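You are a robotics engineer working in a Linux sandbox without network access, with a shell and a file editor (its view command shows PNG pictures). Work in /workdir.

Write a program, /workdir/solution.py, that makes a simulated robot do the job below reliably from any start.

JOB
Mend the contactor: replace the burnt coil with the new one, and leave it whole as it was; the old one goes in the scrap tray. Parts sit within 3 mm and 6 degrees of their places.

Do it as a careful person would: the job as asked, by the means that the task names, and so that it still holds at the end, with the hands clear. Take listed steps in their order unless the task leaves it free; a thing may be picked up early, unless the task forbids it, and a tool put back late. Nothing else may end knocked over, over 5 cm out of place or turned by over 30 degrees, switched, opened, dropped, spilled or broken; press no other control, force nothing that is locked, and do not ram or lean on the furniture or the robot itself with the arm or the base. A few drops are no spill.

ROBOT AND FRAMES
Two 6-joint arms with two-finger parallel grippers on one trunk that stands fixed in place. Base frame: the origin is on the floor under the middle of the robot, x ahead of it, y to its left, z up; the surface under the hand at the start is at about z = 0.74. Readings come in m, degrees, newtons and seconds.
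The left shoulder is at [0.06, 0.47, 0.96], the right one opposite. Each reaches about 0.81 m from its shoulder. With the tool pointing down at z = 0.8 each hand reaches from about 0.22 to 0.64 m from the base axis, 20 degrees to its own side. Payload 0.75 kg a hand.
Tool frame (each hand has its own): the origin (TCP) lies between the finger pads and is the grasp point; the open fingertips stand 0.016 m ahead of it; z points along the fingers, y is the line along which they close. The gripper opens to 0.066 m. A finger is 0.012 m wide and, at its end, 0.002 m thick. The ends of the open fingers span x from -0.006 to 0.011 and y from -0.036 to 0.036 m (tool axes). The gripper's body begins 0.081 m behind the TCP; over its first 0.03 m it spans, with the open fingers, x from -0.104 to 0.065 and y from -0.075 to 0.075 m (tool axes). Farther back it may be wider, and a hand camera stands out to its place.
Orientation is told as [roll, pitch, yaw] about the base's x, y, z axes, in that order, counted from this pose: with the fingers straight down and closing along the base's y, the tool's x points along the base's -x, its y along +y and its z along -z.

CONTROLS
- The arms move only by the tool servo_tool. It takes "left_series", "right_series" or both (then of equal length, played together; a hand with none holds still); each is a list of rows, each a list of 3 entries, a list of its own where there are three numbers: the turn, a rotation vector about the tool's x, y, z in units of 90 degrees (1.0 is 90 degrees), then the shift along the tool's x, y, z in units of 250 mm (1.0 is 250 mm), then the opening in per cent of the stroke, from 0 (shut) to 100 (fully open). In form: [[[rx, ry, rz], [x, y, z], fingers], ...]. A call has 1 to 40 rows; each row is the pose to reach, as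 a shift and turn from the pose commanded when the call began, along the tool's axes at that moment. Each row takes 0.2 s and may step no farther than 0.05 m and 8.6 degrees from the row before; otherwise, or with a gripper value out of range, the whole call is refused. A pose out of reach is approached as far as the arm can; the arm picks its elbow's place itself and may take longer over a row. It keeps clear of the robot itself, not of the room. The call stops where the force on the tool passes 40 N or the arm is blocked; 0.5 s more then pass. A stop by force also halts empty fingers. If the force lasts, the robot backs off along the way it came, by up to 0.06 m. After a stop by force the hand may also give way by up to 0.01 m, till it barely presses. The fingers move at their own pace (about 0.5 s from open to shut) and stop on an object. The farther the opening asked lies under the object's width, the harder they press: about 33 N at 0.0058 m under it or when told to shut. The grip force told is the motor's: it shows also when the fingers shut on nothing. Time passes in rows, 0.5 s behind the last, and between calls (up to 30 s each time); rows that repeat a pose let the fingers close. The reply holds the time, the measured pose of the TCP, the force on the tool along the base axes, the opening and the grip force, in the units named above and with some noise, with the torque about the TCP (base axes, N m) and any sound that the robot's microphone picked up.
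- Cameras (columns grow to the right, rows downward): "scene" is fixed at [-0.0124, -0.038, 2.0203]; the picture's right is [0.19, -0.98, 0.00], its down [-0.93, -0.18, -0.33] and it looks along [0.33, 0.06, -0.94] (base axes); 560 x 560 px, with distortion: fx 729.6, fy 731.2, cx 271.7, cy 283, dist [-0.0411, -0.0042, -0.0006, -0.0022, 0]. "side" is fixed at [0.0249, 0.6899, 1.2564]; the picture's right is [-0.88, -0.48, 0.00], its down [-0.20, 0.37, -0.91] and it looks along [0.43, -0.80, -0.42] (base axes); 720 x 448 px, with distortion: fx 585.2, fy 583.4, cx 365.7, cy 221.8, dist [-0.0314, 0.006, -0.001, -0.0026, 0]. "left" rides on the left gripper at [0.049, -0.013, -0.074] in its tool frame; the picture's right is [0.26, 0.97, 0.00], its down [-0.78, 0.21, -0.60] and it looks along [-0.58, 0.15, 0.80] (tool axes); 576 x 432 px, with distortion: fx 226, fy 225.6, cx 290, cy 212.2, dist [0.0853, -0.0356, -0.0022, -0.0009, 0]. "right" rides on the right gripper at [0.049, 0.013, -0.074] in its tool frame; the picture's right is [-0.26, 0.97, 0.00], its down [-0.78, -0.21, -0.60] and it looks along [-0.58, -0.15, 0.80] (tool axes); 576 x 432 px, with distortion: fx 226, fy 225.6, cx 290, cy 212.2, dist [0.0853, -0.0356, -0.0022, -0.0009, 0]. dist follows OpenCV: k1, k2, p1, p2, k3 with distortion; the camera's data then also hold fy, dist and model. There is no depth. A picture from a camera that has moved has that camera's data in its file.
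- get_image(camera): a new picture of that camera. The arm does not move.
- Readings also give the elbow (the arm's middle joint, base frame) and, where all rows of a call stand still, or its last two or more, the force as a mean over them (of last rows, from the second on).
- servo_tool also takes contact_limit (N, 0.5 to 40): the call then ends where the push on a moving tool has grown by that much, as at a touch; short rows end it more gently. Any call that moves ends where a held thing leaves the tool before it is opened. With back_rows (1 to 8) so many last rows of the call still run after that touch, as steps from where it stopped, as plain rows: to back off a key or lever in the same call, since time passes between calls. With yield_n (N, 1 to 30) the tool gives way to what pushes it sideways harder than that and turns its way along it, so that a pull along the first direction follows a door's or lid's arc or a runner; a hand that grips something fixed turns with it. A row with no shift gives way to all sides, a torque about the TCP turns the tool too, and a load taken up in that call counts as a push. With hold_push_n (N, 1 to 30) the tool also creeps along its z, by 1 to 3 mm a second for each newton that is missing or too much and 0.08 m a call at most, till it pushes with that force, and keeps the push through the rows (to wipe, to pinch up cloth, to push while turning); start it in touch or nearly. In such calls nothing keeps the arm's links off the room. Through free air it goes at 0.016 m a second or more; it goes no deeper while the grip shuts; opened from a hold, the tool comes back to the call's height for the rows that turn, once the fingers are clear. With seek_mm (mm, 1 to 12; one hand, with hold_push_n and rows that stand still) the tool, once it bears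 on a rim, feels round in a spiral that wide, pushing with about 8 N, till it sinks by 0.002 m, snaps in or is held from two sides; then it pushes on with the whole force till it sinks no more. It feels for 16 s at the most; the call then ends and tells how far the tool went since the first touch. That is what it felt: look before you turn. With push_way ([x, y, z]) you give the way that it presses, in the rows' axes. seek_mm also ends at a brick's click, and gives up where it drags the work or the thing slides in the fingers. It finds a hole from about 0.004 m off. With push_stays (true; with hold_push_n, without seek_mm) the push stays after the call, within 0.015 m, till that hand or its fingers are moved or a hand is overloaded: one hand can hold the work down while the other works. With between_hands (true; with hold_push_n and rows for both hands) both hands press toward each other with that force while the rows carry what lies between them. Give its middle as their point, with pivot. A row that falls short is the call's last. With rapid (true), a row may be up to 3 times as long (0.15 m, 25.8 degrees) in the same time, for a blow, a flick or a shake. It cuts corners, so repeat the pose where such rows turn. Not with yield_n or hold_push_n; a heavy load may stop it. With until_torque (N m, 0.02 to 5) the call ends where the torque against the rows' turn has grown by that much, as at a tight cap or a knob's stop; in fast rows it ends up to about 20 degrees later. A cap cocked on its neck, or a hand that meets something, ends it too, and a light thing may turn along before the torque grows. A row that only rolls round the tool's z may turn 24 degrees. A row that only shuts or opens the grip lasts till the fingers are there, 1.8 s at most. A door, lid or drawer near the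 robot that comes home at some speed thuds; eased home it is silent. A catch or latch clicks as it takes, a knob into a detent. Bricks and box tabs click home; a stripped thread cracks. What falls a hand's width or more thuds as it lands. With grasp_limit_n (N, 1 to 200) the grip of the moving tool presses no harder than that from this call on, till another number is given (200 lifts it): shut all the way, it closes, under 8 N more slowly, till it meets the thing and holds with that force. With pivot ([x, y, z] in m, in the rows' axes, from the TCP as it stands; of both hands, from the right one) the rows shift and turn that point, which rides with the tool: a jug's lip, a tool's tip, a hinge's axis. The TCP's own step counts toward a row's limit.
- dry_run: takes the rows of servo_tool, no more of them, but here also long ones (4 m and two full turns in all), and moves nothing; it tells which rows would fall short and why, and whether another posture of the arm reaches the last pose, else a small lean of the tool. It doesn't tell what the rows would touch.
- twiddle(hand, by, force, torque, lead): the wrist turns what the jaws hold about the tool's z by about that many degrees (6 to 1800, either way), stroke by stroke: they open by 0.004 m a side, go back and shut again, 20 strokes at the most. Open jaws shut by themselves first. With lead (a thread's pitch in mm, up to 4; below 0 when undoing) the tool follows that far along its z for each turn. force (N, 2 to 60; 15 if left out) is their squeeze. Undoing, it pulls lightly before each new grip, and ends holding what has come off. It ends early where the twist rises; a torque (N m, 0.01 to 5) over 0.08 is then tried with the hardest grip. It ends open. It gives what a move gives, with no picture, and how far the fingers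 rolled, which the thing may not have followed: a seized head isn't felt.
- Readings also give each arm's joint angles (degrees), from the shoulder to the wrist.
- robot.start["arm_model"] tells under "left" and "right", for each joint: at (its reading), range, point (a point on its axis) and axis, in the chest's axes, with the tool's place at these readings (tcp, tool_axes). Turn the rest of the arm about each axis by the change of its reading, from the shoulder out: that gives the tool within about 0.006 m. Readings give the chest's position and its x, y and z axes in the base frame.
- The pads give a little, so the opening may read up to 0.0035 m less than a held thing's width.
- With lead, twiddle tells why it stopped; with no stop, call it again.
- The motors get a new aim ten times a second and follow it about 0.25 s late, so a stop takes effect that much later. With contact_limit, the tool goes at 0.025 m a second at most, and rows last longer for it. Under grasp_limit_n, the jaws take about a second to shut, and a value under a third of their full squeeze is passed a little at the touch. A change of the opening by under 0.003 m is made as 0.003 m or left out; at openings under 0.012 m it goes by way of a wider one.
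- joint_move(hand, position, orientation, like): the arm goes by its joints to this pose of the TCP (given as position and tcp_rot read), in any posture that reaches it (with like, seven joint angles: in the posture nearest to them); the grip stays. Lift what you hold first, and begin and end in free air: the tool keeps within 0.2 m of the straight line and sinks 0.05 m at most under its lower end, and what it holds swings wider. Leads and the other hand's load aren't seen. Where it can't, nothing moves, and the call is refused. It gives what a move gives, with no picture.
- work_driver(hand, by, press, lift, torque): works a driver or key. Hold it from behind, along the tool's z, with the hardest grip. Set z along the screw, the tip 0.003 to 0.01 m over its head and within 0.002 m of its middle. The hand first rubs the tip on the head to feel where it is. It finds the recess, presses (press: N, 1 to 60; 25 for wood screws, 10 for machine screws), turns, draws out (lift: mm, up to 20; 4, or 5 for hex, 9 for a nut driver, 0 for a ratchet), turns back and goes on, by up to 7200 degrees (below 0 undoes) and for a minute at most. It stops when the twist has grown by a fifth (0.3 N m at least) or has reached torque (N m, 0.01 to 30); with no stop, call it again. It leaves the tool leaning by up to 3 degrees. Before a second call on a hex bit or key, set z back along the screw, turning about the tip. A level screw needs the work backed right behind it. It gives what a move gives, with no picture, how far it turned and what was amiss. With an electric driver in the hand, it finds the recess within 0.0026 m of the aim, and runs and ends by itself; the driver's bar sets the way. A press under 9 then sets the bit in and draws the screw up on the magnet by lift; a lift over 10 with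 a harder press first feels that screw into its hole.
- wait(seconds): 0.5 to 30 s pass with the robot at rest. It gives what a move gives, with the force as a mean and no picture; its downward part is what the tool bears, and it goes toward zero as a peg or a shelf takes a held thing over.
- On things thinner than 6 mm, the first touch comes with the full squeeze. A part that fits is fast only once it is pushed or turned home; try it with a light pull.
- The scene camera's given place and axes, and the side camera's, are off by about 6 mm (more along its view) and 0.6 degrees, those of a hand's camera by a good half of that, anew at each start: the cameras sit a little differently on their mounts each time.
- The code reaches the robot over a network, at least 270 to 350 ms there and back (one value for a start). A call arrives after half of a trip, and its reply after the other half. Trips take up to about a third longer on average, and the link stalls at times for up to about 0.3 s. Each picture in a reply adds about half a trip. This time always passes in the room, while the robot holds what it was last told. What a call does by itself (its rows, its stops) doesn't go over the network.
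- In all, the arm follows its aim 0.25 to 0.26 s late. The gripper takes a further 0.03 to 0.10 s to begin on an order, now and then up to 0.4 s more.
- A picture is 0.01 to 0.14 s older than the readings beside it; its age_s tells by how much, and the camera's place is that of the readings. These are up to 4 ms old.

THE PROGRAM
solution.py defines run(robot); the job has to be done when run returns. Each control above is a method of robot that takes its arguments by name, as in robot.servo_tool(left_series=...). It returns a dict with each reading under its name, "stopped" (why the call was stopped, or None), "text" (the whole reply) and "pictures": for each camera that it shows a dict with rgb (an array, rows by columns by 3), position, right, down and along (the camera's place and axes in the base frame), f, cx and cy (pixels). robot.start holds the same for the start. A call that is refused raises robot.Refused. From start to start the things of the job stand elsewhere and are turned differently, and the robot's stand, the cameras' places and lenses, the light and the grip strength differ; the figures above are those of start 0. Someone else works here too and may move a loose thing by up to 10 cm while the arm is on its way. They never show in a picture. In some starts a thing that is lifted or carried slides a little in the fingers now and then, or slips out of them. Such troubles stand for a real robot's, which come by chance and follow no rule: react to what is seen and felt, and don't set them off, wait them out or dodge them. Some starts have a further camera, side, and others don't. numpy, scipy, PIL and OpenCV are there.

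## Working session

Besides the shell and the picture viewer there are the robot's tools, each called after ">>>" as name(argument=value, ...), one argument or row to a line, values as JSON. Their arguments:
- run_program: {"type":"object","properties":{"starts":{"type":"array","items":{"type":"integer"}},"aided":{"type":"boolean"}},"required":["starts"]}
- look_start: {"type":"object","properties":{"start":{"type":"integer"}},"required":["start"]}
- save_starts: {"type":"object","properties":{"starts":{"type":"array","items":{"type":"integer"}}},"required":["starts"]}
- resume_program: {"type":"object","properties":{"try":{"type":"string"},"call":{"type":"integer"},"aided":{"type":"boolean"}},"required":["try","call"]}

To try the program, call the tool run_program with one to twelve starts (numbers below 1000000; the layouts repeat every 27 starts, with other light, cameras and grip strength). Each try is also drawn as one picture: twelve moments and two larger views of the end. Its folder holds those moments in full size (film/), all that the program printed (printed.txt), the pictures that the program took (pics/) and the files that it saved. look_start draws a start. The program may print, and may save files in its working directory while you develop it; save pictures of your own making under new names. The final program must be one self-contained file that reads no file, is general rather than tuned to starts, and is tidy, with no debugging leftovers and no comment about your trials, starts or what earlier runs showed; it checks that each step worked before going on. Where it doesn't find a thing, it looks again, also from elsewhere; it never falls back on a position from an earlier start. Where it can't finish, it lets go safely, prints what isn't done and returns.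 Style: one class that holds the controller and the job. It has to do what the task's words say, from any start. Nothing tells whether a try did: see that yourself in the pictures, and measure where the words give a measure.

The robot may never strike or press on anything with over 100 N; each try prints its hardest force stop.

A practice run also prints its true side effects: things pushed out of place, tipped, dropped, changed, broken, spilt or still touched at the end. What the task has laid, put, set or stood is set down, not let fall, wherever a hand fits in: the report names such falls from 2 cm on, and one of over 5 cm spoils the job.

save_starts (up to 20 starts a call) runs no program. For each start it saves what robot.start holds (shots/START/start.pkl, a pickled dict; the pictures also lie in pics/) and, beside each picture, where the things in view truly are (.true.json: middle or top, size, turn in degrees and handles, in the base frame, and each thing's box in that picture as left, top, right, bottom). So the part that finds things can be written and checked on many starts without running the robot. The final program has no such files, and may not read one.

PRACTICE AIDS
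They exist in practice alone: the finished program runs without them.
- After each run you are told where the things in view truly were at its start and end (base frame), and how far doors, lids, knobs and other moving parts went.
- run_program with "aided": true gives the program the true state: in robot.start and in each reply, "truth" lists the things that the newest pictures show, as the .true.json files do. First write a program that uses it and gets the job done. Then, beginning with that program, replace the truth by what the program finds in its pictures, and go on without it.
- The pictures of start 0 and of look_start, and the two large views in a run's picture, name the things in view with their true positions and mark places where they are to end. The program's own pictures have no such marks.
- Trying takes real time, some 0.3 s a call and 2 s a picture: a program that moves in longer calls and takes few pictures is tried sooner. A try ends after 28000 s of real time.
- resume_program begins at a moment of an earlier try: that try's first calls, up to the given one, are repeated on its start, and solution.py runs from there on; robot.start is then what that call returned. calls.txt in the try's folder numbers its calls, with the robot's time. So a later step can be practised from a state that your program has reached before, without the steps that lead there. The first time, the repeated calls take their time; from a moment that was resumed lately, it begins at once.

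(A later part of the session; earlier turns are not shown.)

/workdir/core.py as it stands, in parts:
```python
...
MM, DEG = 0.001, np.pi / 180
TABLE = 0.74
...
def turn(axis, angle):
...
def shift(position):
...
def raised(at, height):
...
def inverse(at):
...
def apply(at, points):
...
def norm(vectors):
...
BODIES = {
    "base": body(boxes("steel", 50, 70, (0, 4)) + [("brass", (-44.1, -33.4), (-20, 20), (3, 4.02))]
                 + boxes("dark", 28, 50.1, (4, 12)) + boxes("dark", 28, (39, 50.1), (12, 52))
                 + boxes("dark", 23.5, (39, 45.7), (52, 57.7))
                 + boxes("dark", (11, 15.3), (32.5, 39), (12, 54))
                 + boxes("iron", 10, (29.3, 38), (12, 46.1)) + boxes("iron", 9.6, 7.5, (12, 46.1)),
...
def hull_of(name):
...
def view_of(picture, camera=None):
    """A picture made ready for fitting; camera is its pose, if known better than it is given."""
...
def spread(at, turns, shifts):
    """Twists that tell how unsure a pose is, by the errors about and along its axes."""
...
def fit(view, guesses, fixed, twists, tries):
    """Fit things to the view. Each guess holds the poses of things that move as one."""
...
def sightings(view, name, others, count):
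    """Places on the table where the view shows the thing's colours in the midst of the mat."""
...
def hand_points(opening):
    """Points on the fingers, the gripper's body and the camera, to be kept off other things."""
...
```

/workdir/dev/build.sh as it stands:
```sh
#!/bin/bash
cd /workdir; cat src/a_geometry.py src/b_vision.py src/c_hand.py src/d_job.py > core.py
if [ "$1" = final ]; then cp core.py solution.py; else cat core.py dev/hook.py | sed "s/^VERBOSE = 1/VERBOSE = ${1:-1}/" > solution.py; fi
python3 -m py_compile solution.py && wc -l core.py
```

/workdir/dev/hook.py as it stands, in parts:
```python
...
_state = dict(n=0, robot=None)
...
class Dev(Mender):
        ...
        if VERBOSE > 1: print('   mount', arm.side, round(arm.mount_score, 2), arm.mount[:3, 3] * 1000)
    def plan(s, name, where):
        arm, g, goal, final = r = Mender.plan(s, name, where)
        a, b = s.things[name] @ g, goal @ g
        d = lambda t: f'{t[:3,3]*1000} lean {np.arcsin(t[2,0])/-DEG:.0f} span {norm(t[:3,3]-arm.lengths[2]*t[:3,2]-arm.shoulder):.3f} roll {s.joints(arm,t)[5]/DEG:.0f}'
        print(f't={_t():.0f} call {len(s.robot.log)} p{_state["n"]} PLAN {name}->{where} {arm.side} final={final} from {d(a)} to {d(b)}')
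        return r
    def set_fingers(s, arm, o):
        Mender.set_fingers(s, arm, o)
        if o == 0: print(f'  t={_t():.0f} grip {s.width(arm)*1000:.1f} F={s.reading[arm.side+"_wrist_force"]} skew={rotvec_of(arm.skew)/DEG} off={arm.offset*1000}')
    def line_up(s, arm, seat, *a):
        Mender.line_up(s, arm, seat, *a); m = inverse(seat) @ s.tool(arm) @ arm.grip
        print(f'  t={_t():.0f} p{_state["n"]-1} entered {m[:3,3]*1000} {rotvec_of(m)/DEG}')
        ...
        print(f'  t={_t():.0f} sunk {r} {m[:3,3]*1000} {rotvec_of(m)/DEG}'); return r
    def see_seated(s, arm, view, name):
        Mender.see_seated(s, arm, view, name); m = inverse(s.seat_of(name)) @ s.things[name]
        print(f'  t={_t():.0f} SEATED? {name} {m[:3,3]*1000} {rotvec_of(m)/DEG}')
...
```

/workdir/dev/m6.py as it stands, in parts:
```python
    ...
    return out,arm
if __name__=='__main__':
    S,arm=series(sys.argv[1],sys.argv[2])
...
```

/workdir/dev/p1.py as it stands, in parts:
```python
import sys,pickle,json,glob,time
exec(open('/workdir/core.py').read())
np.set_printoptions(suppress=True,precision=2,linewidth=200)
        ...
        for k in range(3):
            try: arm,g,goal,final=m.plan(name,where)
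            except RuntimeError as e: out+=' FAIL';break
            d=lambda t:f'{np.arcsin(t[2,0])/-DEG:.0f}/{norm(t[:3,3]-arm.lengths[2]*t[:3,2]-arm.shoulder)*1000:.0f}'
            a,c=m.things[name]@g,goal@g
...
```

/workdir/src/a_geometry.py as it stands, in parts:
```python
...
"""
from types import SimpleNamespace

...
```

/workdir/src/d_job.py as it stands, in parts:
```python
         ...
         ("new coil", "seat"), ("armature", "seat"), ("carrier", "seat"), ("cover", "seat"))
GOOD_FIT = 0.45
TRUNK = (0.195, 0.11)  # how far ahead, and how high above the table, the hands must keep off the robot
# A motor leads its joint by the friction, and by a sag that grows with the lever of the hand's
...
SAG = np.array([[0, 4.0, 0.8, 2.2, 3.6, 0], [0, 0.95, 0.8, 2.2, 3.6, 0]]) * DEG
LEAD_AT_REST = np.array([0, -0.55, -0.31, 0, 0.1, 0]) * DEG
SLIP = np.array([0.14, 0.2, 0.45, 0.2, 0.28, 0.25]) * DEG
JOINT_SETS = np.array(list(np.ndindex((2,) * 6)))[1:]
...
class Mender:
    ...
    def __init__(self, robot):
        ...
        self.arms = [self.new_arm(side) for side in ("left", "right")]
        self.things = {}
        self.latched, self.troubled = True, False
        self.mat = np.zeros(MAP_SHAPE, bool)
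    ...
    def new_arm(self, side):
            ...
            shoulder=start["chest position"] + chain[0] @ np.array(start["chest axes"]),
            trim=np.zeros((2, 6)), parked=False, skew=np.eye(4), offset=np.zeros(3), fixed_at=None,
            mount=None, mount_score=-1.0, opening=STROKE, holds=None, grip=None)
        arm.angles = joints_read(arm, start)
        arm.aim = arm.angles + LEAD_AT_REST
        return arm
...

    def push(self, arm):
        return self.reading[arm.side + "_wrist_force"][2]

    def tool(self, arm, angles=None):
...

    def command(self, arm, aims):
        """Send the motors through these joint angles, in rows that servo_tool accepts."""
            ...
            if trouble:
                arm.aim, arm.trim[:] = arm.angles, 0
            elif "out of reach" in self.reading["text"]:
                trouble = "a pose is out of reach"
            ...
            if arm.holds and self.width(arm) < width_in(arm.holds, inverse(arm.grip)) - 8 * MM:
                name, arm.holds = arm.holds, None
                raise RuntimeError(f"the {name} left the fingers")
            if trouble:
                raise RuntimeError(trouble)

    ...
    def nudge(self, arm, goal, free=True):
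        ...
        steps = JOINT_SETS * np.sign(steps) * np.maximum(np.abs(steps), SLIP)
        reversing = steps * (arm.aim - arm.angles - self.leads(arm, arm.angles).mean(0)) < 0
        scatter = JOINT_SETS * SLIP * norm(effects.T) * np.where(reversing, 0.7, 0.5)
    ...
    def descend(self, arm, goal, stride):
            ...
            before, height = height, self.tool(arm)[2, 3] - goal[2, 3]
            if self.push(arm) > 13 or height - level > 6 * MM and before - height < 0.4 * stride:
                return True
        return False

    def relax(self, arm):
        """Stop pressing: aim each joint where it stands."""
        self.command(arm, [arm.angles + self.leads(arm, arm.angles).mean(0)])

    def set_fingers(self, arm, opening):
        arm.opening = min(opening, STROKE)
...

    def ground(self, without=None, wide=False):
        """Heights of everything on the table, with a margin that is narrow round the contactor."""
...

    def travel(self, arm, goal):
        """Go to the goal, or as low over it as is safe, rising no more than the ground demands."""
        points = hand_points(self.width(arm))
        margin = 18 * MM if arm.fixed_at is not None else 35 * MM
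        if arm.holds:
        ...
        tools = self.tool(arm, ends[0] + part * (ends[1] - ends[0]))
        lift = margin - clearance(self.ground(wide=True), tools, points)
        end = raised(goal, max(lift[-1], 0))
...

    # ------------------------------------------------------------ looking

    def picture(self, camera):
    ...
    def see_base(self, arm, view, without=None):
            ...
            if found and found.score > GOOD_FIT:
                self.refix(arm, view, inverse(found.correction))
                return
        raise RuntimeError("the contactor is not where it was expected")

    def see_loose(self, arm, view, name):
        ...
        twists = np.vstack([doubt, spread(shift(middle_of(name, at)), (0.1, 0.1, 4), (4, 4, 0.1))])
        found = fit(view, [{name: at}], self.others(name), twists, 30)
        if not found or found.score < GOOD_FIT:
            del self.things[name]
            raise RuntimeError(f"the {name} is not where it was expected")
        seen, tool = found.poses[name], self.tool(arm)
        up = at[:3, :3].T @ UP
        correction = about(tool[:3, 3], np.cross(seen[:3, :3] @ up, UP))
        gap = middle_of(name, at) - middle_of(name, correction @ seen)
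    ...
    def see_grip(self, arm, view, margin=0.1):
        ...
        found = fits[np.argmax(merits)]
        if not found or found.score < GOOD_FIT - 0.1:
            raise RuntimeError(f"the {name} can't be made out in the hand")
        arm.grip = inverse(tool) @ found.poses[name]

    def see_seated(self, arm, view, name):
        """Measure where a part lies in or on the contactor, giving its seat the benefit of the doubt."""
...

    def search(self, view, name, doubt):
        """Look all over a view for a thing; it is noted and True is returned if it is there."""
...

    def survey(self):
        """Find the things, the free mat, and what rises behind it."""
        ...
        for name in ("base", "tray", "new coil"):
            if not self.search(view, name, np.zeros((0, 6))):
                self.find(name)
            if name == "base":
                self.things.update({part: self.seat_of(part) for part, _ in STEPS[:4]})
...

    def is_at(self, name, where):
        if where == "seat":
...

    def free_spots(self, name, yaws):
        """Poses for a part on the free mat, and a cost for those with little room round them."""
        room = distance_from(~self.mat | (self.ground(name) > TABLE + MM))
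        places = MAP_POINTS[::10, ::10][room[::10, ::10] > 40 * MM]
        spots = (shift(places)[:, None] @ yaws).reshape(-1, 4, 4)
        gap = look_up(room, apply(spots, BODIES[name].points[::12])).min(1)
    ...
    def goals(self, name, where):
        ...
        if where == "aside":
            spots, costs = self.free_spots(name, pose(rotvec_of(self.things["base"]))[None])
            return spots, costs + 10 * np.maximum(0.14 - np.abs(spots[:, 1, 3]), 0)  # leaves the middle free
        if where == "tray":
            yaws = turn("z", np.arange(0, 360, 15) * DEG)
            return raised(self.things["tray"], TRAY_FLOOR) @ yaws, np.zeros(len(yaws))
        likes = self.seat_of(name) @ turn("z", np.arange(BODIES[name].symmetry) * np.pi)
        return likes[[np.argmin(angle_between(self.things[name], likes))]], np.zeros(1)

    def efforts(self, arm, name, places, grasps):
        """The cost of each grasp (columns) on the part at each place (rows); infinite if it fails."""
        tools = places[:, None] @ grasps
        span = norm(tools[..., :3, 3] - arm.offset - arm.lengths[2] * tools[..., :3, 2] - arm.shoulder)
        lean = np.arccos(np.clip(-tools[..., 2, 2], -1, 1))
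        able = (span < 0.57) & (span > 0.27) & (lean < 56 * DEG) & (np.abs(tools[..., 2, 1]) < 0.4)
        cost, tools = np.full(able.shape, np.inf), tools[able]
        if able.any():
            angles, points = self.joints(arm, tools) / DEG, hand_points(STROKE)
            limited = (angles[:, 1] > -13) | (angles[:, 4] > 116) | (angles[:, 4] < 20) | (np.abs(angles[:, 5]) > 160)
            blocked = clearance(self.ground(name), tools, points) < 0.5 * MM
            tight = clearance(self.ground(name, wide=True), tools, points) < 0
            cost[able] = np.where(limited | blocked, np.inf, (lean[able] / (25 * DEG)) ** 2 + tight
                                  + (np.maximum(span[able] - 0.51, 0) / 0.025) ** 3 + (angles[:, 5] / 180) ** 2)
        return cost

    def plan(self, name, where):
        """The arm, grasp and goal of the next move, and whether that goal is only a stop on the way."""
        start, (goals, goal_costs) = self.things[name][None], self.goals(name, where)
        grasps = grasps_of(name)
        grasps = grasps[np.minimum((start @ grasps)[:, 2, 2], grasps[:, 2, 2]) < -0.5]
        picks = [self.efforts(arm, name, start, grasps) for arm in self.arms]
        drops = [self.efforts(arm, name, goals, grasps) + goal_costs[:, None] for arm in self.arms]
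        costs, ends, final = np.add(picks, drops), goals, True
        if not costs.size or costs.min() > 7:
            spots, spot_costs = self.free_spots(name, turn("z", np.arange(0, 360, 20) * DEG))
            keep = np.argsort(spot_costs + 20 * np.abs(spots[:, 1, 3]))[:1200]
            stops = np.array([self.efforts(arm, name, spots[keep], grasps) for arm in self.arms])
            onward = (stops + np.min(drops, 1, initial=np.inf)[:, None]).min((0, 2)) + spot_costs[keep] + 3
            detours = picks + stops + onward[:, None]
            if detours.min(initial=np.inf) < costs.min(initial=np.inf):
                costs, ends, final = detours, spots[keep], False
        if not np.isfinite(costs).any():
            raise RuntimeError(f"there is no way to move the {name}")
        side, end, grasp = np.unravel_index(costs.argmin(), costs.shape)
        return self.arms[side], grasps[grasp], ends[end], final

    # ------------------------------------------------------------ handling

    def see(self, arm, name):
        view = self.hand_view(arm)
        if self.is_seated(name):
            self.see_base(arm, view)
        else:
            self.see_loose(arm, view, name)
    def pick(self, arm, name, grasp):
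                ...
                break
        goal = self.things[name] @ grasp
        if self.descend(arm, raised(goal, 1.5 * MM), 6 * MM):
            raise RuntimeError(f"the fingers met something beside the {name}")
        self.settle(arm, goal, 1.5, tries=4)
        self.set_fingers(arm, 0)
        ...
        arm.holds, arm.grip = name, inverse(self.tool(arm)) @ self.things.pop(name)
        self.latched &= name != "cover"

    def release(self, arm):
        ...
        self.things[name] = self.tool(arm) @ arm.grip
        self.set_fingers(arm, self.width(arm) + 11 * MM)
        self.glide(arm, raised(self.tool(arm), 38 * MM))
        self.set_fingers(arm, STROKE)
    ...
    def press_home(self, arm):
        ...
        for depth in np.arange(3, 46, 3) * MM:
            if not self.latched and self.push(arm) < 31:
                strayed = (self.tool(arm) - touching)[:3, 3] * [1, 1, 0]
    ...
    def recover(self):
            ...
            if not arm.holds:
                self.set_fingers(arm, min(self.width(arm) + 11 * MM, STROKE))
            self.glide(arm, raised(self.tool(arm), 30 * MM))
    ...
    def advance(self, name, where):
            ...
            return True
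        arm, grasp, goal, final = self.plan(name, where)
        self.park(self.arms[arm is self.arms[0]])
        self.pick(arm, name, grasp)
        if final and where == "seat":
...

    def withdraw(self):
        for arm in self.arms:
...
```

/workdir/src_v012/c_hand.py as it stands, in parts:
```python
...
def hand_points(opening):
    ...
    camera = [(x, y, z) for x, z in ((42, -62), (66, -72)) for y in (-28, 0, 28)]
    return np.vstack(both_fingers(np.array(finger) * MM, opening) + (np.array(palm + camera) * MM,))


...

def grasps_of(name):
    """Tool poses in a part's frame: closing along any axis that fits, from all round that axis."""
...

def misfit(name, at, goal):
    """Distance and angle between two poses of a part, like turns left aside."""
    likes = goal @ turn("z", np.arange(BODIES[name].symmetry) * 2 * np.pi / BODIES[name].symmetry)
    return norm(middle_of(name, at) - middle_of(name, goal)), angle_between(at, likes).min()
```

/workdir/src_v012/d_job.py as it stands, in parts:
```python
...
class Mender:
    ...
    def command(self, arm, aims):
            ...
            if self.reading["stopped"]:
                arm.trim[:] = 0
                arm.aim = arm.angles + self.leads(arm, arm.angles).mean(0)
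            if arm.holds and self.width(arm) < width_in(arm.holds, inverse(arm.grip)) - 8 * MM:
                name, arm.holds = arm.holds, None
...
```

```bash
cd /workdir && cp -r src src_v016 && python3 - <<'E'
import re
p='src/d_job.py';s=open(p).read()
def rep(a,b,n=1):
    global s
    assert s.count(a)>=1,a
    assert n==0 or s.count(a)==n,(a,s.count(a))
    s=s.replace(a,b)
rep('LEAD_AT_REST = np.array([0, -0.55, -0.31, 0, 0.1, 0]) * DEG\n','')
rep('offset=np.zeros(3), fixed_at=None,\n','offset=np.zeros(3), fixed_at=None,\n            fixes=[], ')
rep('            fixes=[],             mount=None','            fixes=[], mount=None')
rep('arm.aim = arm.angles + LEAD_AT_REST','arm.aim = self.resting_aim(arm)')
rep('''    def command(self, arm, aims):''','''    def resting_aim(self, arm):
        return arm.angles + self.leads(arm, arm.angles).mean(0)

    def command(self, arm, aims):''')
rep('''                arm.aim, arm.trim[:] = arm.angles, 0
''','''                arm.trim[:] = 0
                arm.aim = self.resting_aim(arm)
''')
rep('steps * (arm.aim - arm.angles - self.leads(arm, arm.angles).mean(0)) < 0','steps * (arm.aim - self.resting_aim(arm)) < 0')
rep('[arm.angles + self.leads(arm, arm.angles).mean(0)]','[self.resting_aim(arm)]')
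rep('''            if self.push(arm) > 13 or height - level > 6 * MM and before - height < 0.4 * stride:
                return True
''','''            force, stalled = self.force(arm), before - height < 0.4 * stride
            if force[2] > 13 or stalled and height - level > (4 if force[2] > 10.5 else 6) * MM:
                return True
''')
rep('''    def push(self, arm):
        return self.reading[arm.side + "_wrist_force"][2]
''','''    def force(self, arm):
        return self.reading[arm.side + "_wrist_force"]
''')
rep('self.push(arm) < 31','self.force(arm)[2] < 31')
rep('''        points = hand_points(self.width(arm))
        margin = 18''','''        if arm.fixes:  # the error that the camera saw in the most similar posture
            there, last = self.joints(arm, goal), (arm.fixed_at, arm.skew, arm.offset)
            arm.fixed_at, arm.skew, arm.offset = min(arm.fixes + [last], key=lambda fix: np.abs(fix[0] - there).sum())
        points = hand_points(self.width(arm))
        margin = 18''')
rep('''                self.refix(arm, view, inverse(found.correction))
                return
''','''                self.refix(arm, view, inverse(found.correction))
                arm.fixes += [] if arm.holds else [(arm.angles, arm.skew, arm.offset)]
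                return
''')
open(p,'w').write(s)
E
cat dev/k4.py; cat > dev/k6.py <<'E'
exec(open('/workdir/dev/rec.py').read())
from collections import defaultdict
S=defaultdict(list)
for d in sorted(glob.glob('/workdir/runs/01[56]_*')):
    R=Rec(d.split('/')[-1])
    for f in R.fits:
        n=list(f['guesses'][0])[0]
        scene=f['camera'][2,3]>1.5
        if f['found'] and (f['tries']==30 or scene): S[n,scene].append(f['found']['score'])
for k,v in sorted(S.items()): print(k,len(v),np.percentile(v,[0,3,10,25,50,75,100]).round(2))
E
python3 dev/k6.py
```

```text
import re,glob,sys
for f in sorted(glob.glob('/workdir/runs/%s/log.txt'%sys.argv[1])):
    L=open(f).read().split('\n')
    for i,l in enumerate(L):
        if 'descend touch' in l:
            j=i-1;st=[]
            while ' nudge ' in L[j]:
                z=float(re.search(r'z=(\S+)',L[j])[1]);e=float(re.search(r'e=\[([^\]]*)',L[j])[1].split()[2]);F=eval(L[j].split('F=')[1]);st.append(f'{z:.0f}/{e:.0f}/{F[2]:.0f}');j-=1
            print(f.split('_start')[1][:2],'T' if 'True' in l else '-',' '.join(st[::-1][-9:]))
('armature', np.False_) 59 [0.03 0.39 0.58 0.64 0.7  0.77 0.95]
('armature', np.True_) 6 [0.29 0.3  0.32 0.35 0.53 0.69 0.89]
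('base', np.True_) 60 [0.05 0.08 0.16 0.23 0.29 0.69 0.86]
('burnt coil', np.False_) 53 [0.29 0.67 0.71 0.77 0.84 0.87 0.93]
('burnt coil', np.True_) 3 [0.36 0.39 0.47 0.63 0.89 0.9  0.9 ]
('carrier', np.False_) 60 [0.   0.54 0.73 0.77 0.84 0.9  0.94]
('carrier', np.True_) 6 [0.36 0.36 0.36 0.38 0.43 0.61 0.72]
('cover', np.False_) 61 [0.92 0.94 0.95 0.96 0.97 0.98 1.  ]
('new coil', np.False_) 67 [0.   0.78 0.82 0.84 0.87 0.9  0.94]
('new coil', np.True_) 69 [0.39 0.47 0.72 0.81 0.84 0.89 0.91]
('tray', np.False_) 19 [0.48 0.55 0.61 0.64 0.66 0.68 0.74]
('tray', np.True_) 60 [0.04 0.04 0.06 0.07 0.17 0.64 0.81]
```

```bash
cd /workdir && python3 - <<'E'
p='src/d_job.py';s=open(p).read()
def rep(a,b,n=1):
    global s
    assert s.count(a)>=1,a
    assert n==0 or s.count(a)==n,(a,s.count(a))
    s=s.replace(a,b)
def between(a,b,new):
    global s
    i=s.index(a);j=s.index(b,i);s=s[:i]+new+s[j:]
rep('''        self.things = {}
''','''        self.things, self.lost = {}, {}
''')
rep('''                name, arm.holds = arm.holds, None
                raise RuntimeError(f"the {name} left the fingers")
''','''                name, arm.holds = arm.holds, None
                self.lost[name] = self.tool(arm) @ arm.grip
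                raise RuntimeError(f"the {name} left the fingers")
''')
rep('            del self.things[name]\n','            self.lost[name] = self.things.pop(name)\n',2)
between('    def search(self','    def survey(self','''    def matches(self, view, name, doubt, places, rests):
        """Fits of a thing that rests on the ground at each of the places, the best first."""
        ground, fits = self.ground(name, 0) * (name in PARTS) + TABLE * (name not in PARTS), []
        for place in places:
            poses = shift(place) @ rests
            poses = raised(poses, -clearance(np.where(self.backdrop == ground, TABLE, ground), poses, BODIES[name].points))
            flat = np.abs(apply(poses, hull_of(name))[..., 2].min(1) - TABLE).max() < 6 * MM
            guesses = [{name: at} for at in poses]
            if name == "base":
                guesses = [dict(guess, cover=raised(guess[name], BODIES["cover"].seat)) for guess in guesses]
            twists = np.vstack([doubt, spread(shift(place), (0.1, 0.1, 5), (9, 9, 0.5))])
            fits.append(fit(view, guesses, self.others(name), twists, 1))
        return sorted(filter(None, fits), key=lambda found: -found.evidence)

''')
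open('/tmp/draft.py','w').write(s)
E
python3 - <<'E'
import pickle,numpy as np
st=pickle.load(open('/workdir/shots/0/start.pkl','rb'))
m=st['arm_model']['left'];c=np.array([m['point'][1],m['point'][3],m['point'][5],m['tcp']]);print(np.linalg.norm(np.diff(c,axis=0),axis=1))
E
grep -l "not where it was expected\|has moved" runs/01[2-6]*/log.txt runs/01[2-5]*/printed.txt
```

```text
[0.30581913 0.29998142 0.19971725]
runs/015_start10/log.txt
runs/016_start12/log.txt
runs/016_start14/log.txt
runs/016_start17/log.txt
runs/016_start18/log.txt
runs/016_start20/log.txt
runs/015_start10/printed.txt
```

```bash
cd /workdir && dev/build.sh 2 && cat > dev/k7.py <<'E'
exec(open('/workdir/dev/rec.py').read())
from collections import defaultdict
S=defaultdict(list);W=[]
for d in sorted(glob.glob('/workdir/runs/016_*')):
    R=Rec(d.split('/')[-1])
    for i,f in enumerate(R.fits):
        n=list(f['guesses'][0])[0]
        if f['tries']==6 and f['found']: S[n].append((round(f['found']['score'],2),round(R.fits[i+1]['found']['score'],2)))
        if f['tries']==30 and n=='new coil' and f['found'] and f['found']['score']>.45:
            v=R.view(f);at=f['guesses'][0][n]
            r=[fit(v,[{n:at@turn('z',k*np.pi/2)}],f['fixed'],f['twists'],12) for k in range(4)]
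            W.append([x.score for x in r]);
            if np.argmax([x.evidence for x in r]): print('WRONG',d,f['pic'],[(round(x.score,2),round(x.evidence)) for x in r])
for k,v in S.items(): print(k,[tuple(map(float,x)) for x in v])
W=np.array(W);print(np.percentile(W,[0,10,50,90,100],axis=0));print(np.sort(W[:,0]-W[:,1:].max(1)))
E
time python3 dev/k7.py
```

```text
1189 core.py
new coil [(0.82, 0.84), (0.79, 0.83), (0.94, 0.97), (0.87, 0.83), (0.83, 0.81), (0.81, 0.84), (0.86, 0.86), (0.72, 0.79), (0.81, 0.86), (0.81, 0.82), (0.86, 0.86), (0.77, 0.76)]
armature [(0.85, 0.85), (0.78, 0.83), (0.73, 0.89), (0.84, 0.91), (0.73, 0.88), (0.79, 0.92), (0.71, 0.81), (0.8, 0.83), (0.9, 0.83), (0.75, 0.85), (0.87, 0.94)]
carrier [(0.79, 0.85), (0.72, 0.75), (0.73, 0.79), (0.82, 0.89), (0.75, 0.78), (0.8, 0.82), (0.66, 0.71), (0.78, 0.79), (0.79, 0.81), (0.92, 0.95), (0.75, 0.81)]
cover [(0.89, 0.93), (0.9, 0.94), (0.81, 0.93), (0.9, 0.93), (0.83, 0.92), (0.91, 0.95), (0.81, 0.9), (0.85, 0.92), (0.88, 0.91), (0.26, 0.97), (0.81, 0.95), (0.86, 0.89)]
[[0.72 0.41 0.54 0.35]
 [0.83 0.43 0.59 0.44]
 [0.87 0.47 0.64 0.48]
 [0.92 0.54 0.69 0.55]
 [0.94 0.58 0.7  0.58]]
[0.13 0.15 0.17 0.18 0.19 0.19 0.2  0.2  0.2  0.21 0.21 0.22 0.22 0.22 0.22 0.22 0.22 0.22 0.23 0.23 0.23 0.23 0.23 0.24 0.24 0.24 0.24 0.24 0.24 0.25 0.25 0.26 0.26
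 0.26 0.26 0.27 0.28]
real	0m53.152s
user	0m54.777s
sys	0m1.607s
```

```bash
cd /workdir && python3 - <<'E'
p='src/d_job.py';s=open(p).read()
def rep(a,b,n=1):
    global s
    assert s.count(a)>=1,a
    assert n==0 or s.count(a)==n,(a,s.count(a))
    s=s.replace(a,b)
def between(a,b,new):
    global s
    i=s.index(a);j=s.index(b,i);s=s[:i]+new+s[j:]
rep('GOOD_FIT = 0.45\n','''FAIR_FIT, GOOD_FIT, SURE_FIT = 0.35, 0.45, 0.55  # shares of a thing's edges that a picture shows
SLACK = 11 * MM  # by which the fingers open wider than a part where there is little room
SWEEP = [np.array([x, y, TABLE]) for y in (0.1, 0.25, -0.05, 0.4, -0.2) for x in (0.33, 0.48)]
''')
rep('GOOD_FIT - 0.1:\n            raise RuntimeError(f"the {name} can\'t be made out in the hand")','FAIR_FIT:\n            raise RuntimeError(f"the {name} can\'t be made out in the hand")')
rep('''        self.things = {}
''','''        self.things, self.lost = {}, {}
''')
rep('''                name, arm.holds = arm.holds, None
                raise RuntimeError(f"the {name} left the fingers")
''','''                name, arm.holds = arm.holds, None
                self.lost[name] = self.tool(arm) @ arm.grip
                raise RuntimeError(f"the {name} left the fingers")
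''')
rep('            del self.things[name]\n','            self.lost[name] = self.things.pop(name)\n',2)
rep('''        found = fit(view, [{name: at}], self.others(name), twists, 30)
''','''        quarters = turn("z", np.arange(4 if name == "new coil" else 1) * np.pi / 2)  # these look much alike
        found = fit(view, [{name: at @ quarter} for quarter in quarters], self.others(name), twists, 30)
''')
rep('''        up = at[:3, :3].T @ UP
''','''        up = UP @ (at @ quarters[found.index])[:3, :3]
''')
between('    def see_seated(self','    def survey(self','''    def see_seated(self, arm, name, at, doubt=1):
        """Measure where a part lies in or on the contactor, giving its seat the benefit of the doubt."""
        view = self.hand_view(arm)
        self.see_base(arm, view, without=name)
        seat, others = nearest_like(name, self.seat_of(name), at), self.others(name)
        fits = [fit(view, [{name: seat}], others, spread(seat, (0.1, 0.1, 0.6), (0.7, 0.7, 0.3)), 6),
                fit(view, [{name: at}], others, doubt * spread(at, (4, 3, 1.5), (1.5, 1.5, 4)), 40 * doubt ** 2)]
        found = fits[np.argmax([found.score - cost if found else 0 for found, cost in zip(fits, (0, 0.22))])]
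        if not found or found.score < SURE_FIT:
            self.lost[name] = self.things.pop(name, at)
            raise RuntimeError(f"the {name} can't be made out in the contactor")
        self.things[name] = found.poses[name]

    def search(self, view, name, doubt, faces=1):
        """Look all over a view for a thing on the mat or in the tray; its fits, the best first."""
        others, fits = self.others(name), []
        places = sightings(view, name, others, 3)
        if faces > 1 and "tray" in others:
            places.append(others["tray"][:3, 3] + TRAY_FLOOR * UP)
        for place in places:
            guesses = [{name: at} for at in shift(place) @ rests_of(name)[:faces].reshape(-1, 4, 4)]
            if name == "base":
                guesses = [dict(guess, cover=raised(guess[name], BODIES["cover"].seat)) for guess in guesses]
            twists = np.vstack([doubt, spread(shift(place), (0.1, 0.1, 5), (9, 9, 0.5))])
            found = fit(view, guesses, others, twists, 1)
            if found:
                guess = guesses[found.index][name]
                slid = (middle_of(name, found.poses[name]) - middle_of(name, guess)) * (1 - UP)
                found.at = shift(slid) @ about(place, rotvec_of(found.correction) * UP) @ guess
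                fits.append(found)
        return sorted(fits, key=lambda found: -found.evidence)

    def scene_view(self):
        for arm in self.arms:
            self.park(arm)
        return view_of(self.picture("scene"))

    def hover(self, place):
        """Bring the nearer hand to where its camera sees all round a place on the table."""
        arm = self.arms[int(place[1] < 0)]
        way = place[:2] - arm.shoulder[:2]
        lean = np.arctan2(max(norm(way) - 0.45, 0), 0.36)
        self.make_way(arm)
        self.travel(arm, shift([*place[:2], TABLE]) @ turn("z", np.arctan2(way[1], way[0]))
                    @ turn("y", np.pi - lean) @ shift((arm.lengths[2] - 0.36 / np.cos(lean)) * UP))
        return arm

    def find(self, name):
        """Look for a thing from close by: where it was, where the scene camera hints at it, then all over."""
        last = self.lost.get(name)
        if last is not None and name != "tray" and self.is_over_base(name, last, 30 * MM):
            with suppress(RuntimeError):
                fallen = raised(last, -clearance(self.ground(name), last, BODIES[name].points))
                return self.see_seated(self.hover(self.things["base"][:3, 3]), name, fallen, doubt=3)
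        hints = [found.at for found in self.search(self.scene_view(), name, np.zeros((0, 6)))]
        hints[1:1] = [] if last is None else [last]
        for place in [middle_of(name, at) for at in hints] + SWEEP:
            arm = self.hover(place)
            fits = self.search(self.hand_view(arm), name, self.doubt(arm), 1 if name in ("base", "tray") else 6)
            if fits and fits[0].score > (GOOD_FIT if name == "tray" else SURE_FIT):
                self.things[name] = nearest_like(name, fits[0].at, fits[0].at if last is None else last)
                return
        raise RuntimeError(f"the {name} was not found")

''')
rep('''            if not self.search(view, name, np.zeros((0, 6))):
                self.find(name)
''','''            fits = self.search(view, name, np.zeros((0, 6)))
            if fits and fits[0].score > GOOD_FIT:
                self.things[name] = fits[0].at
            else:
                self.find(name)
''')
between('    def is_at(self','    def free_spots(','''    def is_over_base(self, name, at, margin=0.0):
        offset = apply(inverse(self.things["base"]), middle_of(name, at)[None])[0]
        return (np.abs(offset) < BODIES["base"].half + margin)[:2].all()

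    def is_at(self, name, where):
        if where == "seat":
            return self.is_seated(name) and name not in self.lost and (name != "cover" or self.latched)
        if where == "aside":
            return not self.is_over_base(name, self.things[name])
        spot = apply(inverse(self.things["tray"]) @ self.things[name], hull_of(name))
        return np.abs(spot[:, :2]).max() < 53 * MM and spot[:, 2].min() < TRAY_FLOOR + 4 * MM

''')
rep('''        likes = self.seat_of(name) @ turn("z", np.arange(BODIES[name].symmetry) * np.pi)
        return likes[[np.argmin(angle_between(self.things[name], likes))]], np.zeros(1)
''','''        return nearest_like(name, self.seat_of(name), self.things[name])[None], np.zeros(1)
''')
rep('''                view = self.hand_view(arm)
                self.see_base(arm, view, without=name)
                self.see_seated(arm, view, name)
''','''                self.see_seated(arm, name, self.things[name])
''')
rep('''        self.park(self.arms[arm is self.arms[0]])
''','''        self.make_way(arm)
''')
rep('''    # ------------------------------------------------------------ looking
''','''    def make_way(self, arm):
        self.park(self.arms[arm is self.arms[0]])

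    # ------------------------------------------------------------ looking
''')
rep('''        self.latched &= name != "cover"
''','''        self.lost.pop(name, None)
        self.latched &= name != "cover"
''')
rep('self.width(arm) + 11 * MM)\n','self.width(arm) + SLACK)\n')
rep('min(self.width(arm) + 11 * MM, STROKE))','self.width(arm) + SLACK)')
open(p,'w').write(s)

p='src/c_hand.py';s=open(p).read()
between('def misfit(','\n\n\n' if False else '    likes = goal','''def nearest_like(name, at, other):
    """Of the poses in which a thing looks the same as in this one, that nearest to the other."""
    count = BODIES[name].symmetry
    likes = at @ turn("z", np.arange(count) * 2 * np.pi / count)
    return likes[angle_between(other, likes).argmin()]


def misfit(name, at, goal):
    """Distance and angle between two poses of a part, like turns left aside."""
''')
between('    likes = goal @','\n\n','''    return norm(middle_of(name, at) - middle_of(name, goal)), angle_between(at, nearest_like(name, goal, at))''')
rep('''def grasps_of(name):''','''def rests_of(name):
    """Poses at the origin on each face (rows; upright first, then on either end) at many yaws."""
    tips = pose(np.array([(0, 0, 0), (1, 0, 0), (-1, 0, 0), (0, 1, 0), (0, -1, 0), (2, 0, 0)]) * np.pi / 2)
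    tips = tips @ shift(-BODIES[name].middle)
    tips = raised(tips, -apply(tips, hull_of(name))[..., 2].min(1))
    return turn("z", np.arange(0, 360 / BODIES[name].symmetry, 15) * DEG) @ tips[:, None]


def grasps_of(name):''')
open(p,'w').write(s)
p='src/a_geometry.py';s=open(p).read()
rep('from types import','from contextlib import suppress\nfrom types import')
open(p,'w').write(s)
E
tail -22 src/c_hand.py
```

```text
                tools = tools[tools[:, 2, 0] < 0.05]
                pinch = pinch + np.outer(np.sign(tools[:, 1, 0]), [0, 22 * MM, 0])
            grasps.append(shift(pinch) @ tools @ shift(-FINGERTIP))
    return np.concatenate(grasps)


def width_in(name, grasp):
    return 2 * BODIES[name].half @ np.abs(grasp[:3, 1]).round()


def nearest_like(name, at, other):
    """Of the poses in which a thing looks the same as in this one, that nearest to the other."""
    count = BODIES[name].symmetry
    likes = at @ turn("z", np.arange(count) * 2 * np.pi / count)
    return likes[angle_between(other, likes).argmin()]


def misfit(name, at, goal):
    """Distance and angle between two poses of a part, like turns left aside."""
    return norm(middle_of(name, at) - middle_of(name, goal)), angle_between(at, nearest_like(name, goal, at))
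```

```bash
cd /workdir && python3 - <<'E'
def rep(a,b,n=1):
    global s
    assert s.count(a)>=1,a
    assert n==0 or s.count(a)==n,(a,s.count(a))
    s=s.replace(a,b)
def between(a,b,new):
    global s
    i=s.index(a);j=s.index(b,i);s=s[:i]+new+s[j:]
p='src/c_hand.py';s=open(p).read()
rep('np.arange(0, 360 / BODIES[name].symmetry, 15) * DEG) @ tips','np.arange(0, 360, 15) * DEG) @ tips')
rep('''    return np.vstack(both_fingers(np.array(finger) * MM, opening) + (np.array(palm + camera) * MM,))
''','''    points = np.vstack([*both_fingers(np.array(finger), 0), palm, camera]) * MM
    travel = np.outer(np.repeat([-0.5, 0.5, 0], [len(finger), len(finger), len(palm + camera)]), [0, 1, 0])
    return points + np.multiply.outer(opening, travel)
''')
rep('return 2 * BODIES[name].half @ np.abs(grasp[:3, 1]).round()','return 2 * np.abs(grasp[..., :3, 1]).round() @ BODIES[name].half')
open(p,'w').write(s)
p='src/d_job.py';s=open(p).read()
rep('rests_of(name)[:faces].reshape(-1, 4, 4)]','rests.reshape(-1, 4, 4)]')
rep('''        others, fits = self.others(name), []
        places =''','''        others, rests, fits = self.others(name), rests_of(name)[:faces, :24 // BODIES[name].symmetry], []
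        places =''')
between('    def ground(self','    def travel(','''    def ground(self, margin, without=None):
        """Heights of everything on the table, each thing widened by the margin."""
        heights = [heights_of(name, at) for name, at in self.things.items() if name != without]
        return np.maximum(self.backdrop, widened(np.max(heights + [0 * self.backdrop], 0), margin))

''')
rep('self.ground(wide=True)','self.ground(14 * MM)')
rep('-clearance(self.ground(name), last','-clearance(self.ground(0), last')
rep('(self.ground(name) > TABLE + MM)','(self.ground(6 * MM, name) > TABLE + MM)')
rep('def free_spots(self, name, yaws):','def free_spots(self, name, rests):')
rep('[:, None] @ yaws).reshape(-1, 4, 4)','[:, None] @ rests.reshape(-1, 4, 4)).reshape(-1, 4, 4)')
rep('pose(rotvec_of(self.things["base"]))[None])','pose(rotvec_of(self.things["base"])))')
between('''            yaws = turn("z", np.arange(0, 360, 15) * DEG)
            return raised''','    def efforts(','''            poses = raised(self.things["tray"], TRAY_FLOOR) @ rests_of(name)[0]
            return poses, np.zeros(len(poses))
        return self.seat_of(name)[None], np.zeros(1)

''')
between('    def efforts(','    # ------------------------------------------------------------ handling','''    def efforts(self, arm, name, places, grasps):
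        """The cost of each grasp (columns) on the part at each place (rows); infinite if it fails."""
        tools = places[:, None] @ grasps
        span = norm(tools[..., :3, 3] - arm.offset - arm.lengths[2] * tools[..., :3, 2] - arm.shoulder)
        lean = np.arccos(np.clip(-tools[..., 2, 2], -1, 1))
        able = (span < 0.57) & (span > 0.27) & (lean < 56 * DEG) & (np.abs(tools[..., 2, 1]) < 0.4)
        cost, tools = np.full(able.shape, np.inf), tools[able]
        if able.any():
            angles = self.joints(arm, tools) / DEG
            limited = (angles[:, 1] > -13) | (angles[:, 4] > 116) | (angles[:, 4] < 20) | (np.abs(angles[:, 5]) > 160)
            snug = hand_points(width_in(name, grasps) + SLACK)[np.nonzero(able)[1]]
            blocked, cramped, tight = (clearance(self.ground(margin * MM, name), tools, points) < 0.5 * MM
                                       for margin, points in ((2, snug), (6, snug), (14, hand_points(STROKE))))
            cost[able] = np.where(limited | blocked, np.inf, (lean[able] / (25 * DEG)) ** 2 + 2 * cramped + tight
                                  + (np.maximum(span[able] - 0.51, 0) / 0.025) ** 3 + (angles[:, 5] / 180) ** 2)
        return cost

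    def plan(self, name, where):
        """The next move of a part toward its place, if need be by way of stops on the mat; None if there is none."""
        start, (ends, end_costs) = self.things[name][None], self.goals(name, where)
        grasps, rests = grasps_of(name), rests_of(name)
        grasps = grasps[np.minimum((start @ grasps)[:, 2, 2], grasps[:, 2, 2]) < -0.5]
        picks = np.array([self.efforts(arm, name, start, grasps) for arm in self.arms])
        drops = np.array([self.efforts(arm, name, ends, grasps) for arm in self.arms]) + end_costs[:, None]
        costs = picks + drops
        for stands, bearable in ((rests[0], 7), (rests[1:3], np.inf)):  # upright, else first stood on end
            if costs.min(initial=np.inf) < bearable:
                break
            spots, spot_costs = self.free_spots(name, stands)
            keep = np.argsort(spot_costs + 20 * np.abs(spots[:, 1, 3]))[:1500]
            stops = np.array([self.efforts(arm, name, spots[keep], grasps) for arm in self.arms])
            onward = (stops + drops.min(1, initial=np.inf)[:, None]).min((0, 2)) + spot_costs[keep] + 3
            drops = stops + onward[:, None]
            if (picks + drops).min(initial=np.inf) < costs.min(initial=np.inf):
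                costs, ends, where = picks + drops, spots[keep], "aside"
        if not np.isfinite(costs).any():
            return None
        side, end, grasp = np.unravel_index(costs.argmin(), costs.shape)
        return SimpleNamespace(name=name, arm=self.arms[side], grasp=grasps[grasp], goal=ends[end], where=where)

''')
rep('''        goal = self.things[name] @ grasp
''','''        goal = self.things[name] @ grasp
        if clearance(self.ground(14 * MM, name), goal, hand_points(STROKE)) < 0:
            self.set_fingers(arm, width_in(name, grasp) + SLACK)
''')
between('        arm, grasp, goal, final = self.plan(name, where)','    def withdraw(','''        move = self.plan(name, where) or self.plan_room(name)
        self.make_way(move.arm)
        self.pick(move.arm, move.name, move.grasp)
        if move.where == "seat":
            self.insert(move.arm, move.goal)
            if name == "cover" and self.is_seated(name):
                self.press_home(move.arm)
        else:
            self.set_down(move.arm, move.goal, move.where == "tray")
        return False

''')
rep('''    # ------------------------------------------------------------ handling
''','''    def plan_room(self, name):
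        """A move that clears a loose neighbour away from a part that can't be taken as it lies."""
        for other, at in self.others(name, "base", "tray").items():
            if misfit(other, at, self.things[name])[0] < 90 * MM and self.is_at(other, "aside"):
                move = not self.is_at(other, "tray") and self.plan(other, "aside")
                if move:
                    return move
        self.lost[name] = self.things.pop(name)
        raise RuntimeError(f"there is no way to move the {name}")

    # ------------------------------------------------------------ handling
''')
open(p,'w').write(s)
p='dev/hook.py';s=open(p).read()
between('    def plan(s','    def set_fingers(','''    def plan(s, name, where):
        r = Mender.plan(s, name, where)
        if not r: print('NO PLAN', name, where); return r
        arm = r.arm; a, b = s.things[name] @ r.grasp, r.goal @ r.grasp
        d = lambda t: f'{t[:3,3]*1000} lean {np.arcsin(t[2,0])/-DEG:.0f} span {norm(t[:3,3]-arm.lengths[2]*t[:3,2]-arm.shoulder):.3f} roll {s.joints(arm,t)[5]/DEG:.0f}'
        print(f't={_t():.0f} call {len(s.robot.log)} p{_state["n"]} PLAN {name}->{where} {arm.side} via={r.where} up={s.things[name][2,:3].round(1)}>{r.goal[2,:3].round()} from {d(a)} to {d(b)}')
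        return r
    def search(s, view, name, *a):
        r = Mender.search(s, view, name, *a)
        print(f'  t={_t():.0f} p{_state["n"]-1} SEARCH {name}', *[f'{f.score:.2f}/{f.evidence:.0f} {middle_of(name, f.at)[:2]*1000} up={f.at[2,:3].round()};' for f in r]); return r
''')
rep('''    def see_seated(s, arm, view, name):
        Mender.see_seated(s, arm, view, name)''','''    def see_seated(s, arm, name, *a, **k):
        Mender.see_seated(s, arm, name, *a, **k)''')
open(p,'w').write(s)
p='dev/p1.py';s=open(p).read()
rep('''            try: arm,g,goal,final=m.plan(name,where)
            except RuntimeError as e: out+=' FAIL';break
''','''            mv=m.plan(name,where)
            if not mv: out+=' FAIL';break
            arm,g,goal,final=mv.arm,mv.grasp,mv.goal,mv.where==where
''')
open(p,'w').write(s)
E
dev/build.sh 2 && time python3 dev/p1.py "range(27)" | cut -c1-260
```

```text
1255 core.py
 0 |cov l 5/519>409[-10 185] |car l 10/520>337[-130 125] |arm l 10/519>511[ 90 165] |bur l 10/518>456 |new r 0/504>487[-130 -155] |new l 20/520>494 |arm l 10/511>519 |car l 10/337>520 |cov l 5/409>519 3.2
 1 |cov l -0/513>446[ 0 185] |car l 5/514>421[-120 -15] |arm l -0/523>355[-120 125] |bur l 5/511>505[-120 -135] |bur r 30/513>526 |new r 25/469>529[-120 -135] |new l -0/519>521 |arm l -0/355>523 |car l 5/421>514 |cov l -0/446>513 3.4
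 2 |cov l 5/519>409[-10 185] |car l 10/520>378[-130  65] |arm l 10/520>311[-110 205] |bur l 20/494>511[-150 -155] |bur r 5/463>509 |new l -5/524>527 |arm l 10/311>520 |car l 10/378>520 |cov l 5/409>519 1.3
 3 |cov l 10/512>364[-10 185] |car r 10/521>463[ 130 -235] |arm r 10/521>509[ 110 -115] |bur r 10/519>352 |new r 5/418>535 |arm r 10/509>521 |car r 10/463>521 |cov l 10/364>512 0.6
 4 |cov l 5/519>409[-10 185] |car l 10/520>378[-130  65] |arm l 10/520>311[-110 205] |bur l 20/494>520[-130 -155] |bur r 5/473>511 |new l -5/537>527 |arm l 10/311>520 |car l 10/378>520 |cov l 5/409>519 2.1
 5 |cov l 15/526>436[ 10 175] |car l 20/528>322[-110 195] |arm l 20/527>509[-130 -85] |bur r 35/553>406 |new l 20/500>526 |arm l 20/509>527 |car l 20/322>528 |cov l 15/436>526 1.2
 6 |cov l -0/502>363[-10 175] |car l -0/520>484[110 155] |arm r 20/531>493[ 130 -185] |bur r 20/529>360 |new l 15/524>526[130 55] |new l 15/520>471 |arm r 20/493>531 |car l -0/484>520 |cov l -0/363>502 3.0
 7 |cov l -0/461>273[-100 175] |car l -0/475>398[-120  -5] |arm l -0/474>372[ 0 175] |bur l -0/472>503[-120 -125] |bur r 5/522>512 |new l 10/497>496 |arm l -0/372>474 |car l -0/398>475 |cov l -0/273>461 5.0
 8 |cov l 5/519>320[-100 175] |car l 10/520>419[ 20 175] |arm l 10/519>517[120 155] |bur r 30/531>383 |new r -0/477>520[-120 -45] |new l 10/505>518 |arm l 10/517>519 |car l 10/419>520 |cov l 5/320>519 3.2
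 9 |cov l 5/519>409[-10 185] |car l 10/520>393[-130  45] |arm l 10/519>320[-110 185] |bur l 10/518>487[-110 -55] |bur r 15/530>363 |new l 15/536>505 |arm l 10/320>519 |car l 10/393>520 |cov l 5/409>519 2.9
10 |cov l 10/518>449[ 0 175] |car l 10/529>435[-120  -5] |arm l 10/529>355[-120 135] |bur l 30/491>523 |new l 5/507>511[-140 -105] |new l 10/505>527 |arm l 10/355>529 |car l 10/435>529 |cov l 10/449>518 2.3
11 |cov l 20/524>470[ 20 185] |car l 25/526>400[-120  45] |arm l -20/533>378[-80 185] |bur l 20/534>481[-120 -75] |bur r 20/515>520 |new r -5/517>529[-140 -115] |new l 20/514>534 |arm l -20/378>533 |car l 25/400>526 |cov l 20/470>524 3.6
12 |cov l -0/470>387[-10 185] |car l -0/482>301[-130 125] |arm l -0/481>285[-110 225] |bur l -0/479>414 |new l 15/516>510 |arm l -0/285>481 |car l -0/301>482 |cov l -0/387>470 0.7
13 |cov l 15/532>500[ 10 185] |car l 20/532>432[-130 -35] |arm l -20/530>372[-130 105] |bur l 30/518>542 |new l -20/523>401[-110 225] |new l -15/442>536 |arm l -20/372>530 |car l 20/432>532 |cov l 15/500>532 2.8
14 |cov l -0/499>402[-10 175] |car l -0/512>422[-130  -5] |arm l -0/512>340[-110 135] |bur l -0/510>477[-150 -85] |bur r 20/517>490 |new l -0/555>510 |arm l -0/340>512 |car l -0/422>512 |cov l -0/402>499 2.4
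15 |cov l 15/526>436[ 10 175] |car l 20/528>353[-130 115] |arm l 20/527>348[-70 215] |bur l 20/526>461 |new r 0/460>438[-130 -165] |new l 30/540>503 |arm l 20/348>527 |car l 20/353>528 |cov l 15/436>526 5.0
16 |cov l 5/518>320[-100 175] |car l 10/520>419[ 20 175] |arm l 10/519>516[120 155] |bur r 30/532>403 |new r 30/437>532 |arm l 10/516>519 |car l 10/419>520 |cov l 5/320>518 1.1
17 |cov l -0/470>387[-10 185] |car l -0/482>312[-130 105] |arm l -0/481>285[-110 225] |bur l 15/449>522 |new l -0/399>479 |arm l -0/285>481 |car l -0/312>482 |cov l -0/387>470 0.7
18 |cov l 10/518>450[ 0 175] |car l 10/530>435[-120  -5] |arm l 10/529>355[-120 135] |bur l 10/527>513[-100 -105] |bur r 25/534>509 |new l 10/507>527 |arm l 10/355>529 |car l 10/435>530 |cov l 10/450>518 2.4
19 |cov l -0/502>363[-10 175] |car l 5/504>512[130 115] |arm l 5/503>518[190 215] |bur r 20/529>403 |new l 20/538>457 |arm l 5/518>503 |car l 5/512>504 |cov l -0/363>502 0.9
20 |cov l 15/526>436[ 10 175] |car l 20/528>367[-130  95] |arm l 20/527>525[110 195] |bur l 20/526>509[-130 -85] |bur r 0/505>499 |new r -5/383>509[-130 -65] |new l 20/492>526 |arm l 20/525>527 |car l 20/367>528 |cov l 15/436>526 6.0
21 |cov l 15/527>436[ 10 175] |car l 20/528>367[-130  95] |arm l 20/528>330[-90 215] |bur l 20/526>443[-130  -5] |bur r 15/525>443 |new r -0/504>501[-130 -85] |new l 20/510>526 |arm l 20/330>528 |car l 20/367>528 |cov l 15/436>527 4.9
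22 |cov l 5/519>320[-100 175] |car l 10/520>419[ 20 175] |arm l 10/520>435[-120  15] |bur r 30/531>418 FAIL |arm l 10/435>520 |car l 10/419>520 |cov l 5/320>519 2.9
23 |cov l -0/499>402[-10 175] |car l -0/513>363[-130  75] |arm l -0/512>510[ 90 155] |bur l 5/498>521[-130 -145] |bur r 10/512>527 |new l -0/450>510 |arm l -0/510>512 |car l -0/363>513 |cov l -0/402>499 3.4
24 |cov l 20/524>470[ 20 185] |car l 25/526>400[-120  45] |arm l -20/533>378[-80 185] |bur l 30/515>524[-140 -175] |bur r 20/437>531 |new l 20/484>534 |arm l -20/378>533 |car l 25/400>526 |cov l 20/470>524 1.7
25 |cov l 10/519>450[ 0 175] |car l 10/530>435[-120  -5] |arm l 10/529>356[-120 135] |bur l 30/491>526 |new r 30/533>507[-140 -85] |new l -5/522>535 |arm l 10/356>529 |car l 10/435>530 |cov l 10/450>519 2.7
26 |cov l 5/519>409[-10 185] |car l 10/520>393[-130  45] |arm l 10/519>511[ 90 165] |bur l 30/474>522[-130 -195] |bur r 5/440>511 |new l 10/501>518 |arm l 10/511>519 |car l 10/393>520 |cov l 5/409>519 3.3
real	1m13.822s
user	0m57.953s
sys	0m15.274s
```

```bash
cd /workdir && cat > dev/p3.py <<'E'
import sys,pickle,zlib,time
exec(open('/workdir/core.py').read())
np.set_printoptions(suppress=True,precision=2,linewidth=200)
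def load(run,pick):
    R=pickle.load(open(f'/workdir/runs/{run}/record.pkl','rb'))
    k=[k for k,v in R['states'].items() if v[:2]==pick][-1]
    d=pickle.loads(zlib.decompress(R['states'][k][2]))
    m=Mender.__new__(Mender);m.lost={};vars(m).update(d['rest']);m.arms=[SimpleNamespace(**x) for x in d['arms']]
    return m
def show(m,name,mv):
    d=lambda t:f'{np.arcsin(t[2,0])/-DEG:.0f}/{norm(t[:3,3]-mv.arm.lengths[2]*t[:3,2]-mv.arm.shoulder)*1000:.0f}'
    return f' | {mv.name[:3]} {mv.arm.side[0]} {d(m.things[mv.name]@mv.grasp)}>{d(mv.goal@mv.grasp)} {mv.where} up={mv.goal[2,:3].round().astype(int)}'
if __name__=='__main__':
    m=load('016_start14',('advance','armature'))
    for n in ('armature','carrier'): print(m.things[n][:2,3],np.arctan2(m.things[n][1,0],m.things[n][0,0])/DEG)
    mv=m.plan('armature','seat');print(mv and show(m,'armature',mv))
    print(show(m,'armature',m.plan_room('armature')))
    rng=np.random.default_rng(0)
    for run in ('016_start16','016_start21'):
      for name in ('new coil','armature','carrier','cover'):
        for face in (1,3,5):
            m=load(run,('advance',name))
            m.things.pop(name,None)
            for n in ['new coil','armature','carrier','cover'][['new coil','armature','carrier','cover'].index(name)+1:]: assert not m.is_seated(n)
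            spots,c=m.free_spots(name,rests_of(name)[face]);i=rng.choice(np.argsort(c)[:len(c)//2]);m.things[name]=spots[i]
            out=f'{name} {face} {spots[i][:2,3]*1000}';t0=time.time()
            for k in range(5):
                mv=m.plan(name,'seat')
                if not mv: out+=' FAIL';break
                out+=show(m,name,mv);m.things[name]=mv.goal
                if mv.where=='seat':break
            print(out,round(time.time()-t0))
E
python3 dev/p3.py
```

```text
Traceback (most recent call last):
  File "/workdir/dev/p3.py", line 15, in <module>
    for n in ('armature','carrier'): print(m.things[n][:2,3],np.arctan2(m.things[n][1,0],m.things[n][0,0])/DEG)
                                           ~~~~~~~~^^^
KeyError: 'armature'
```

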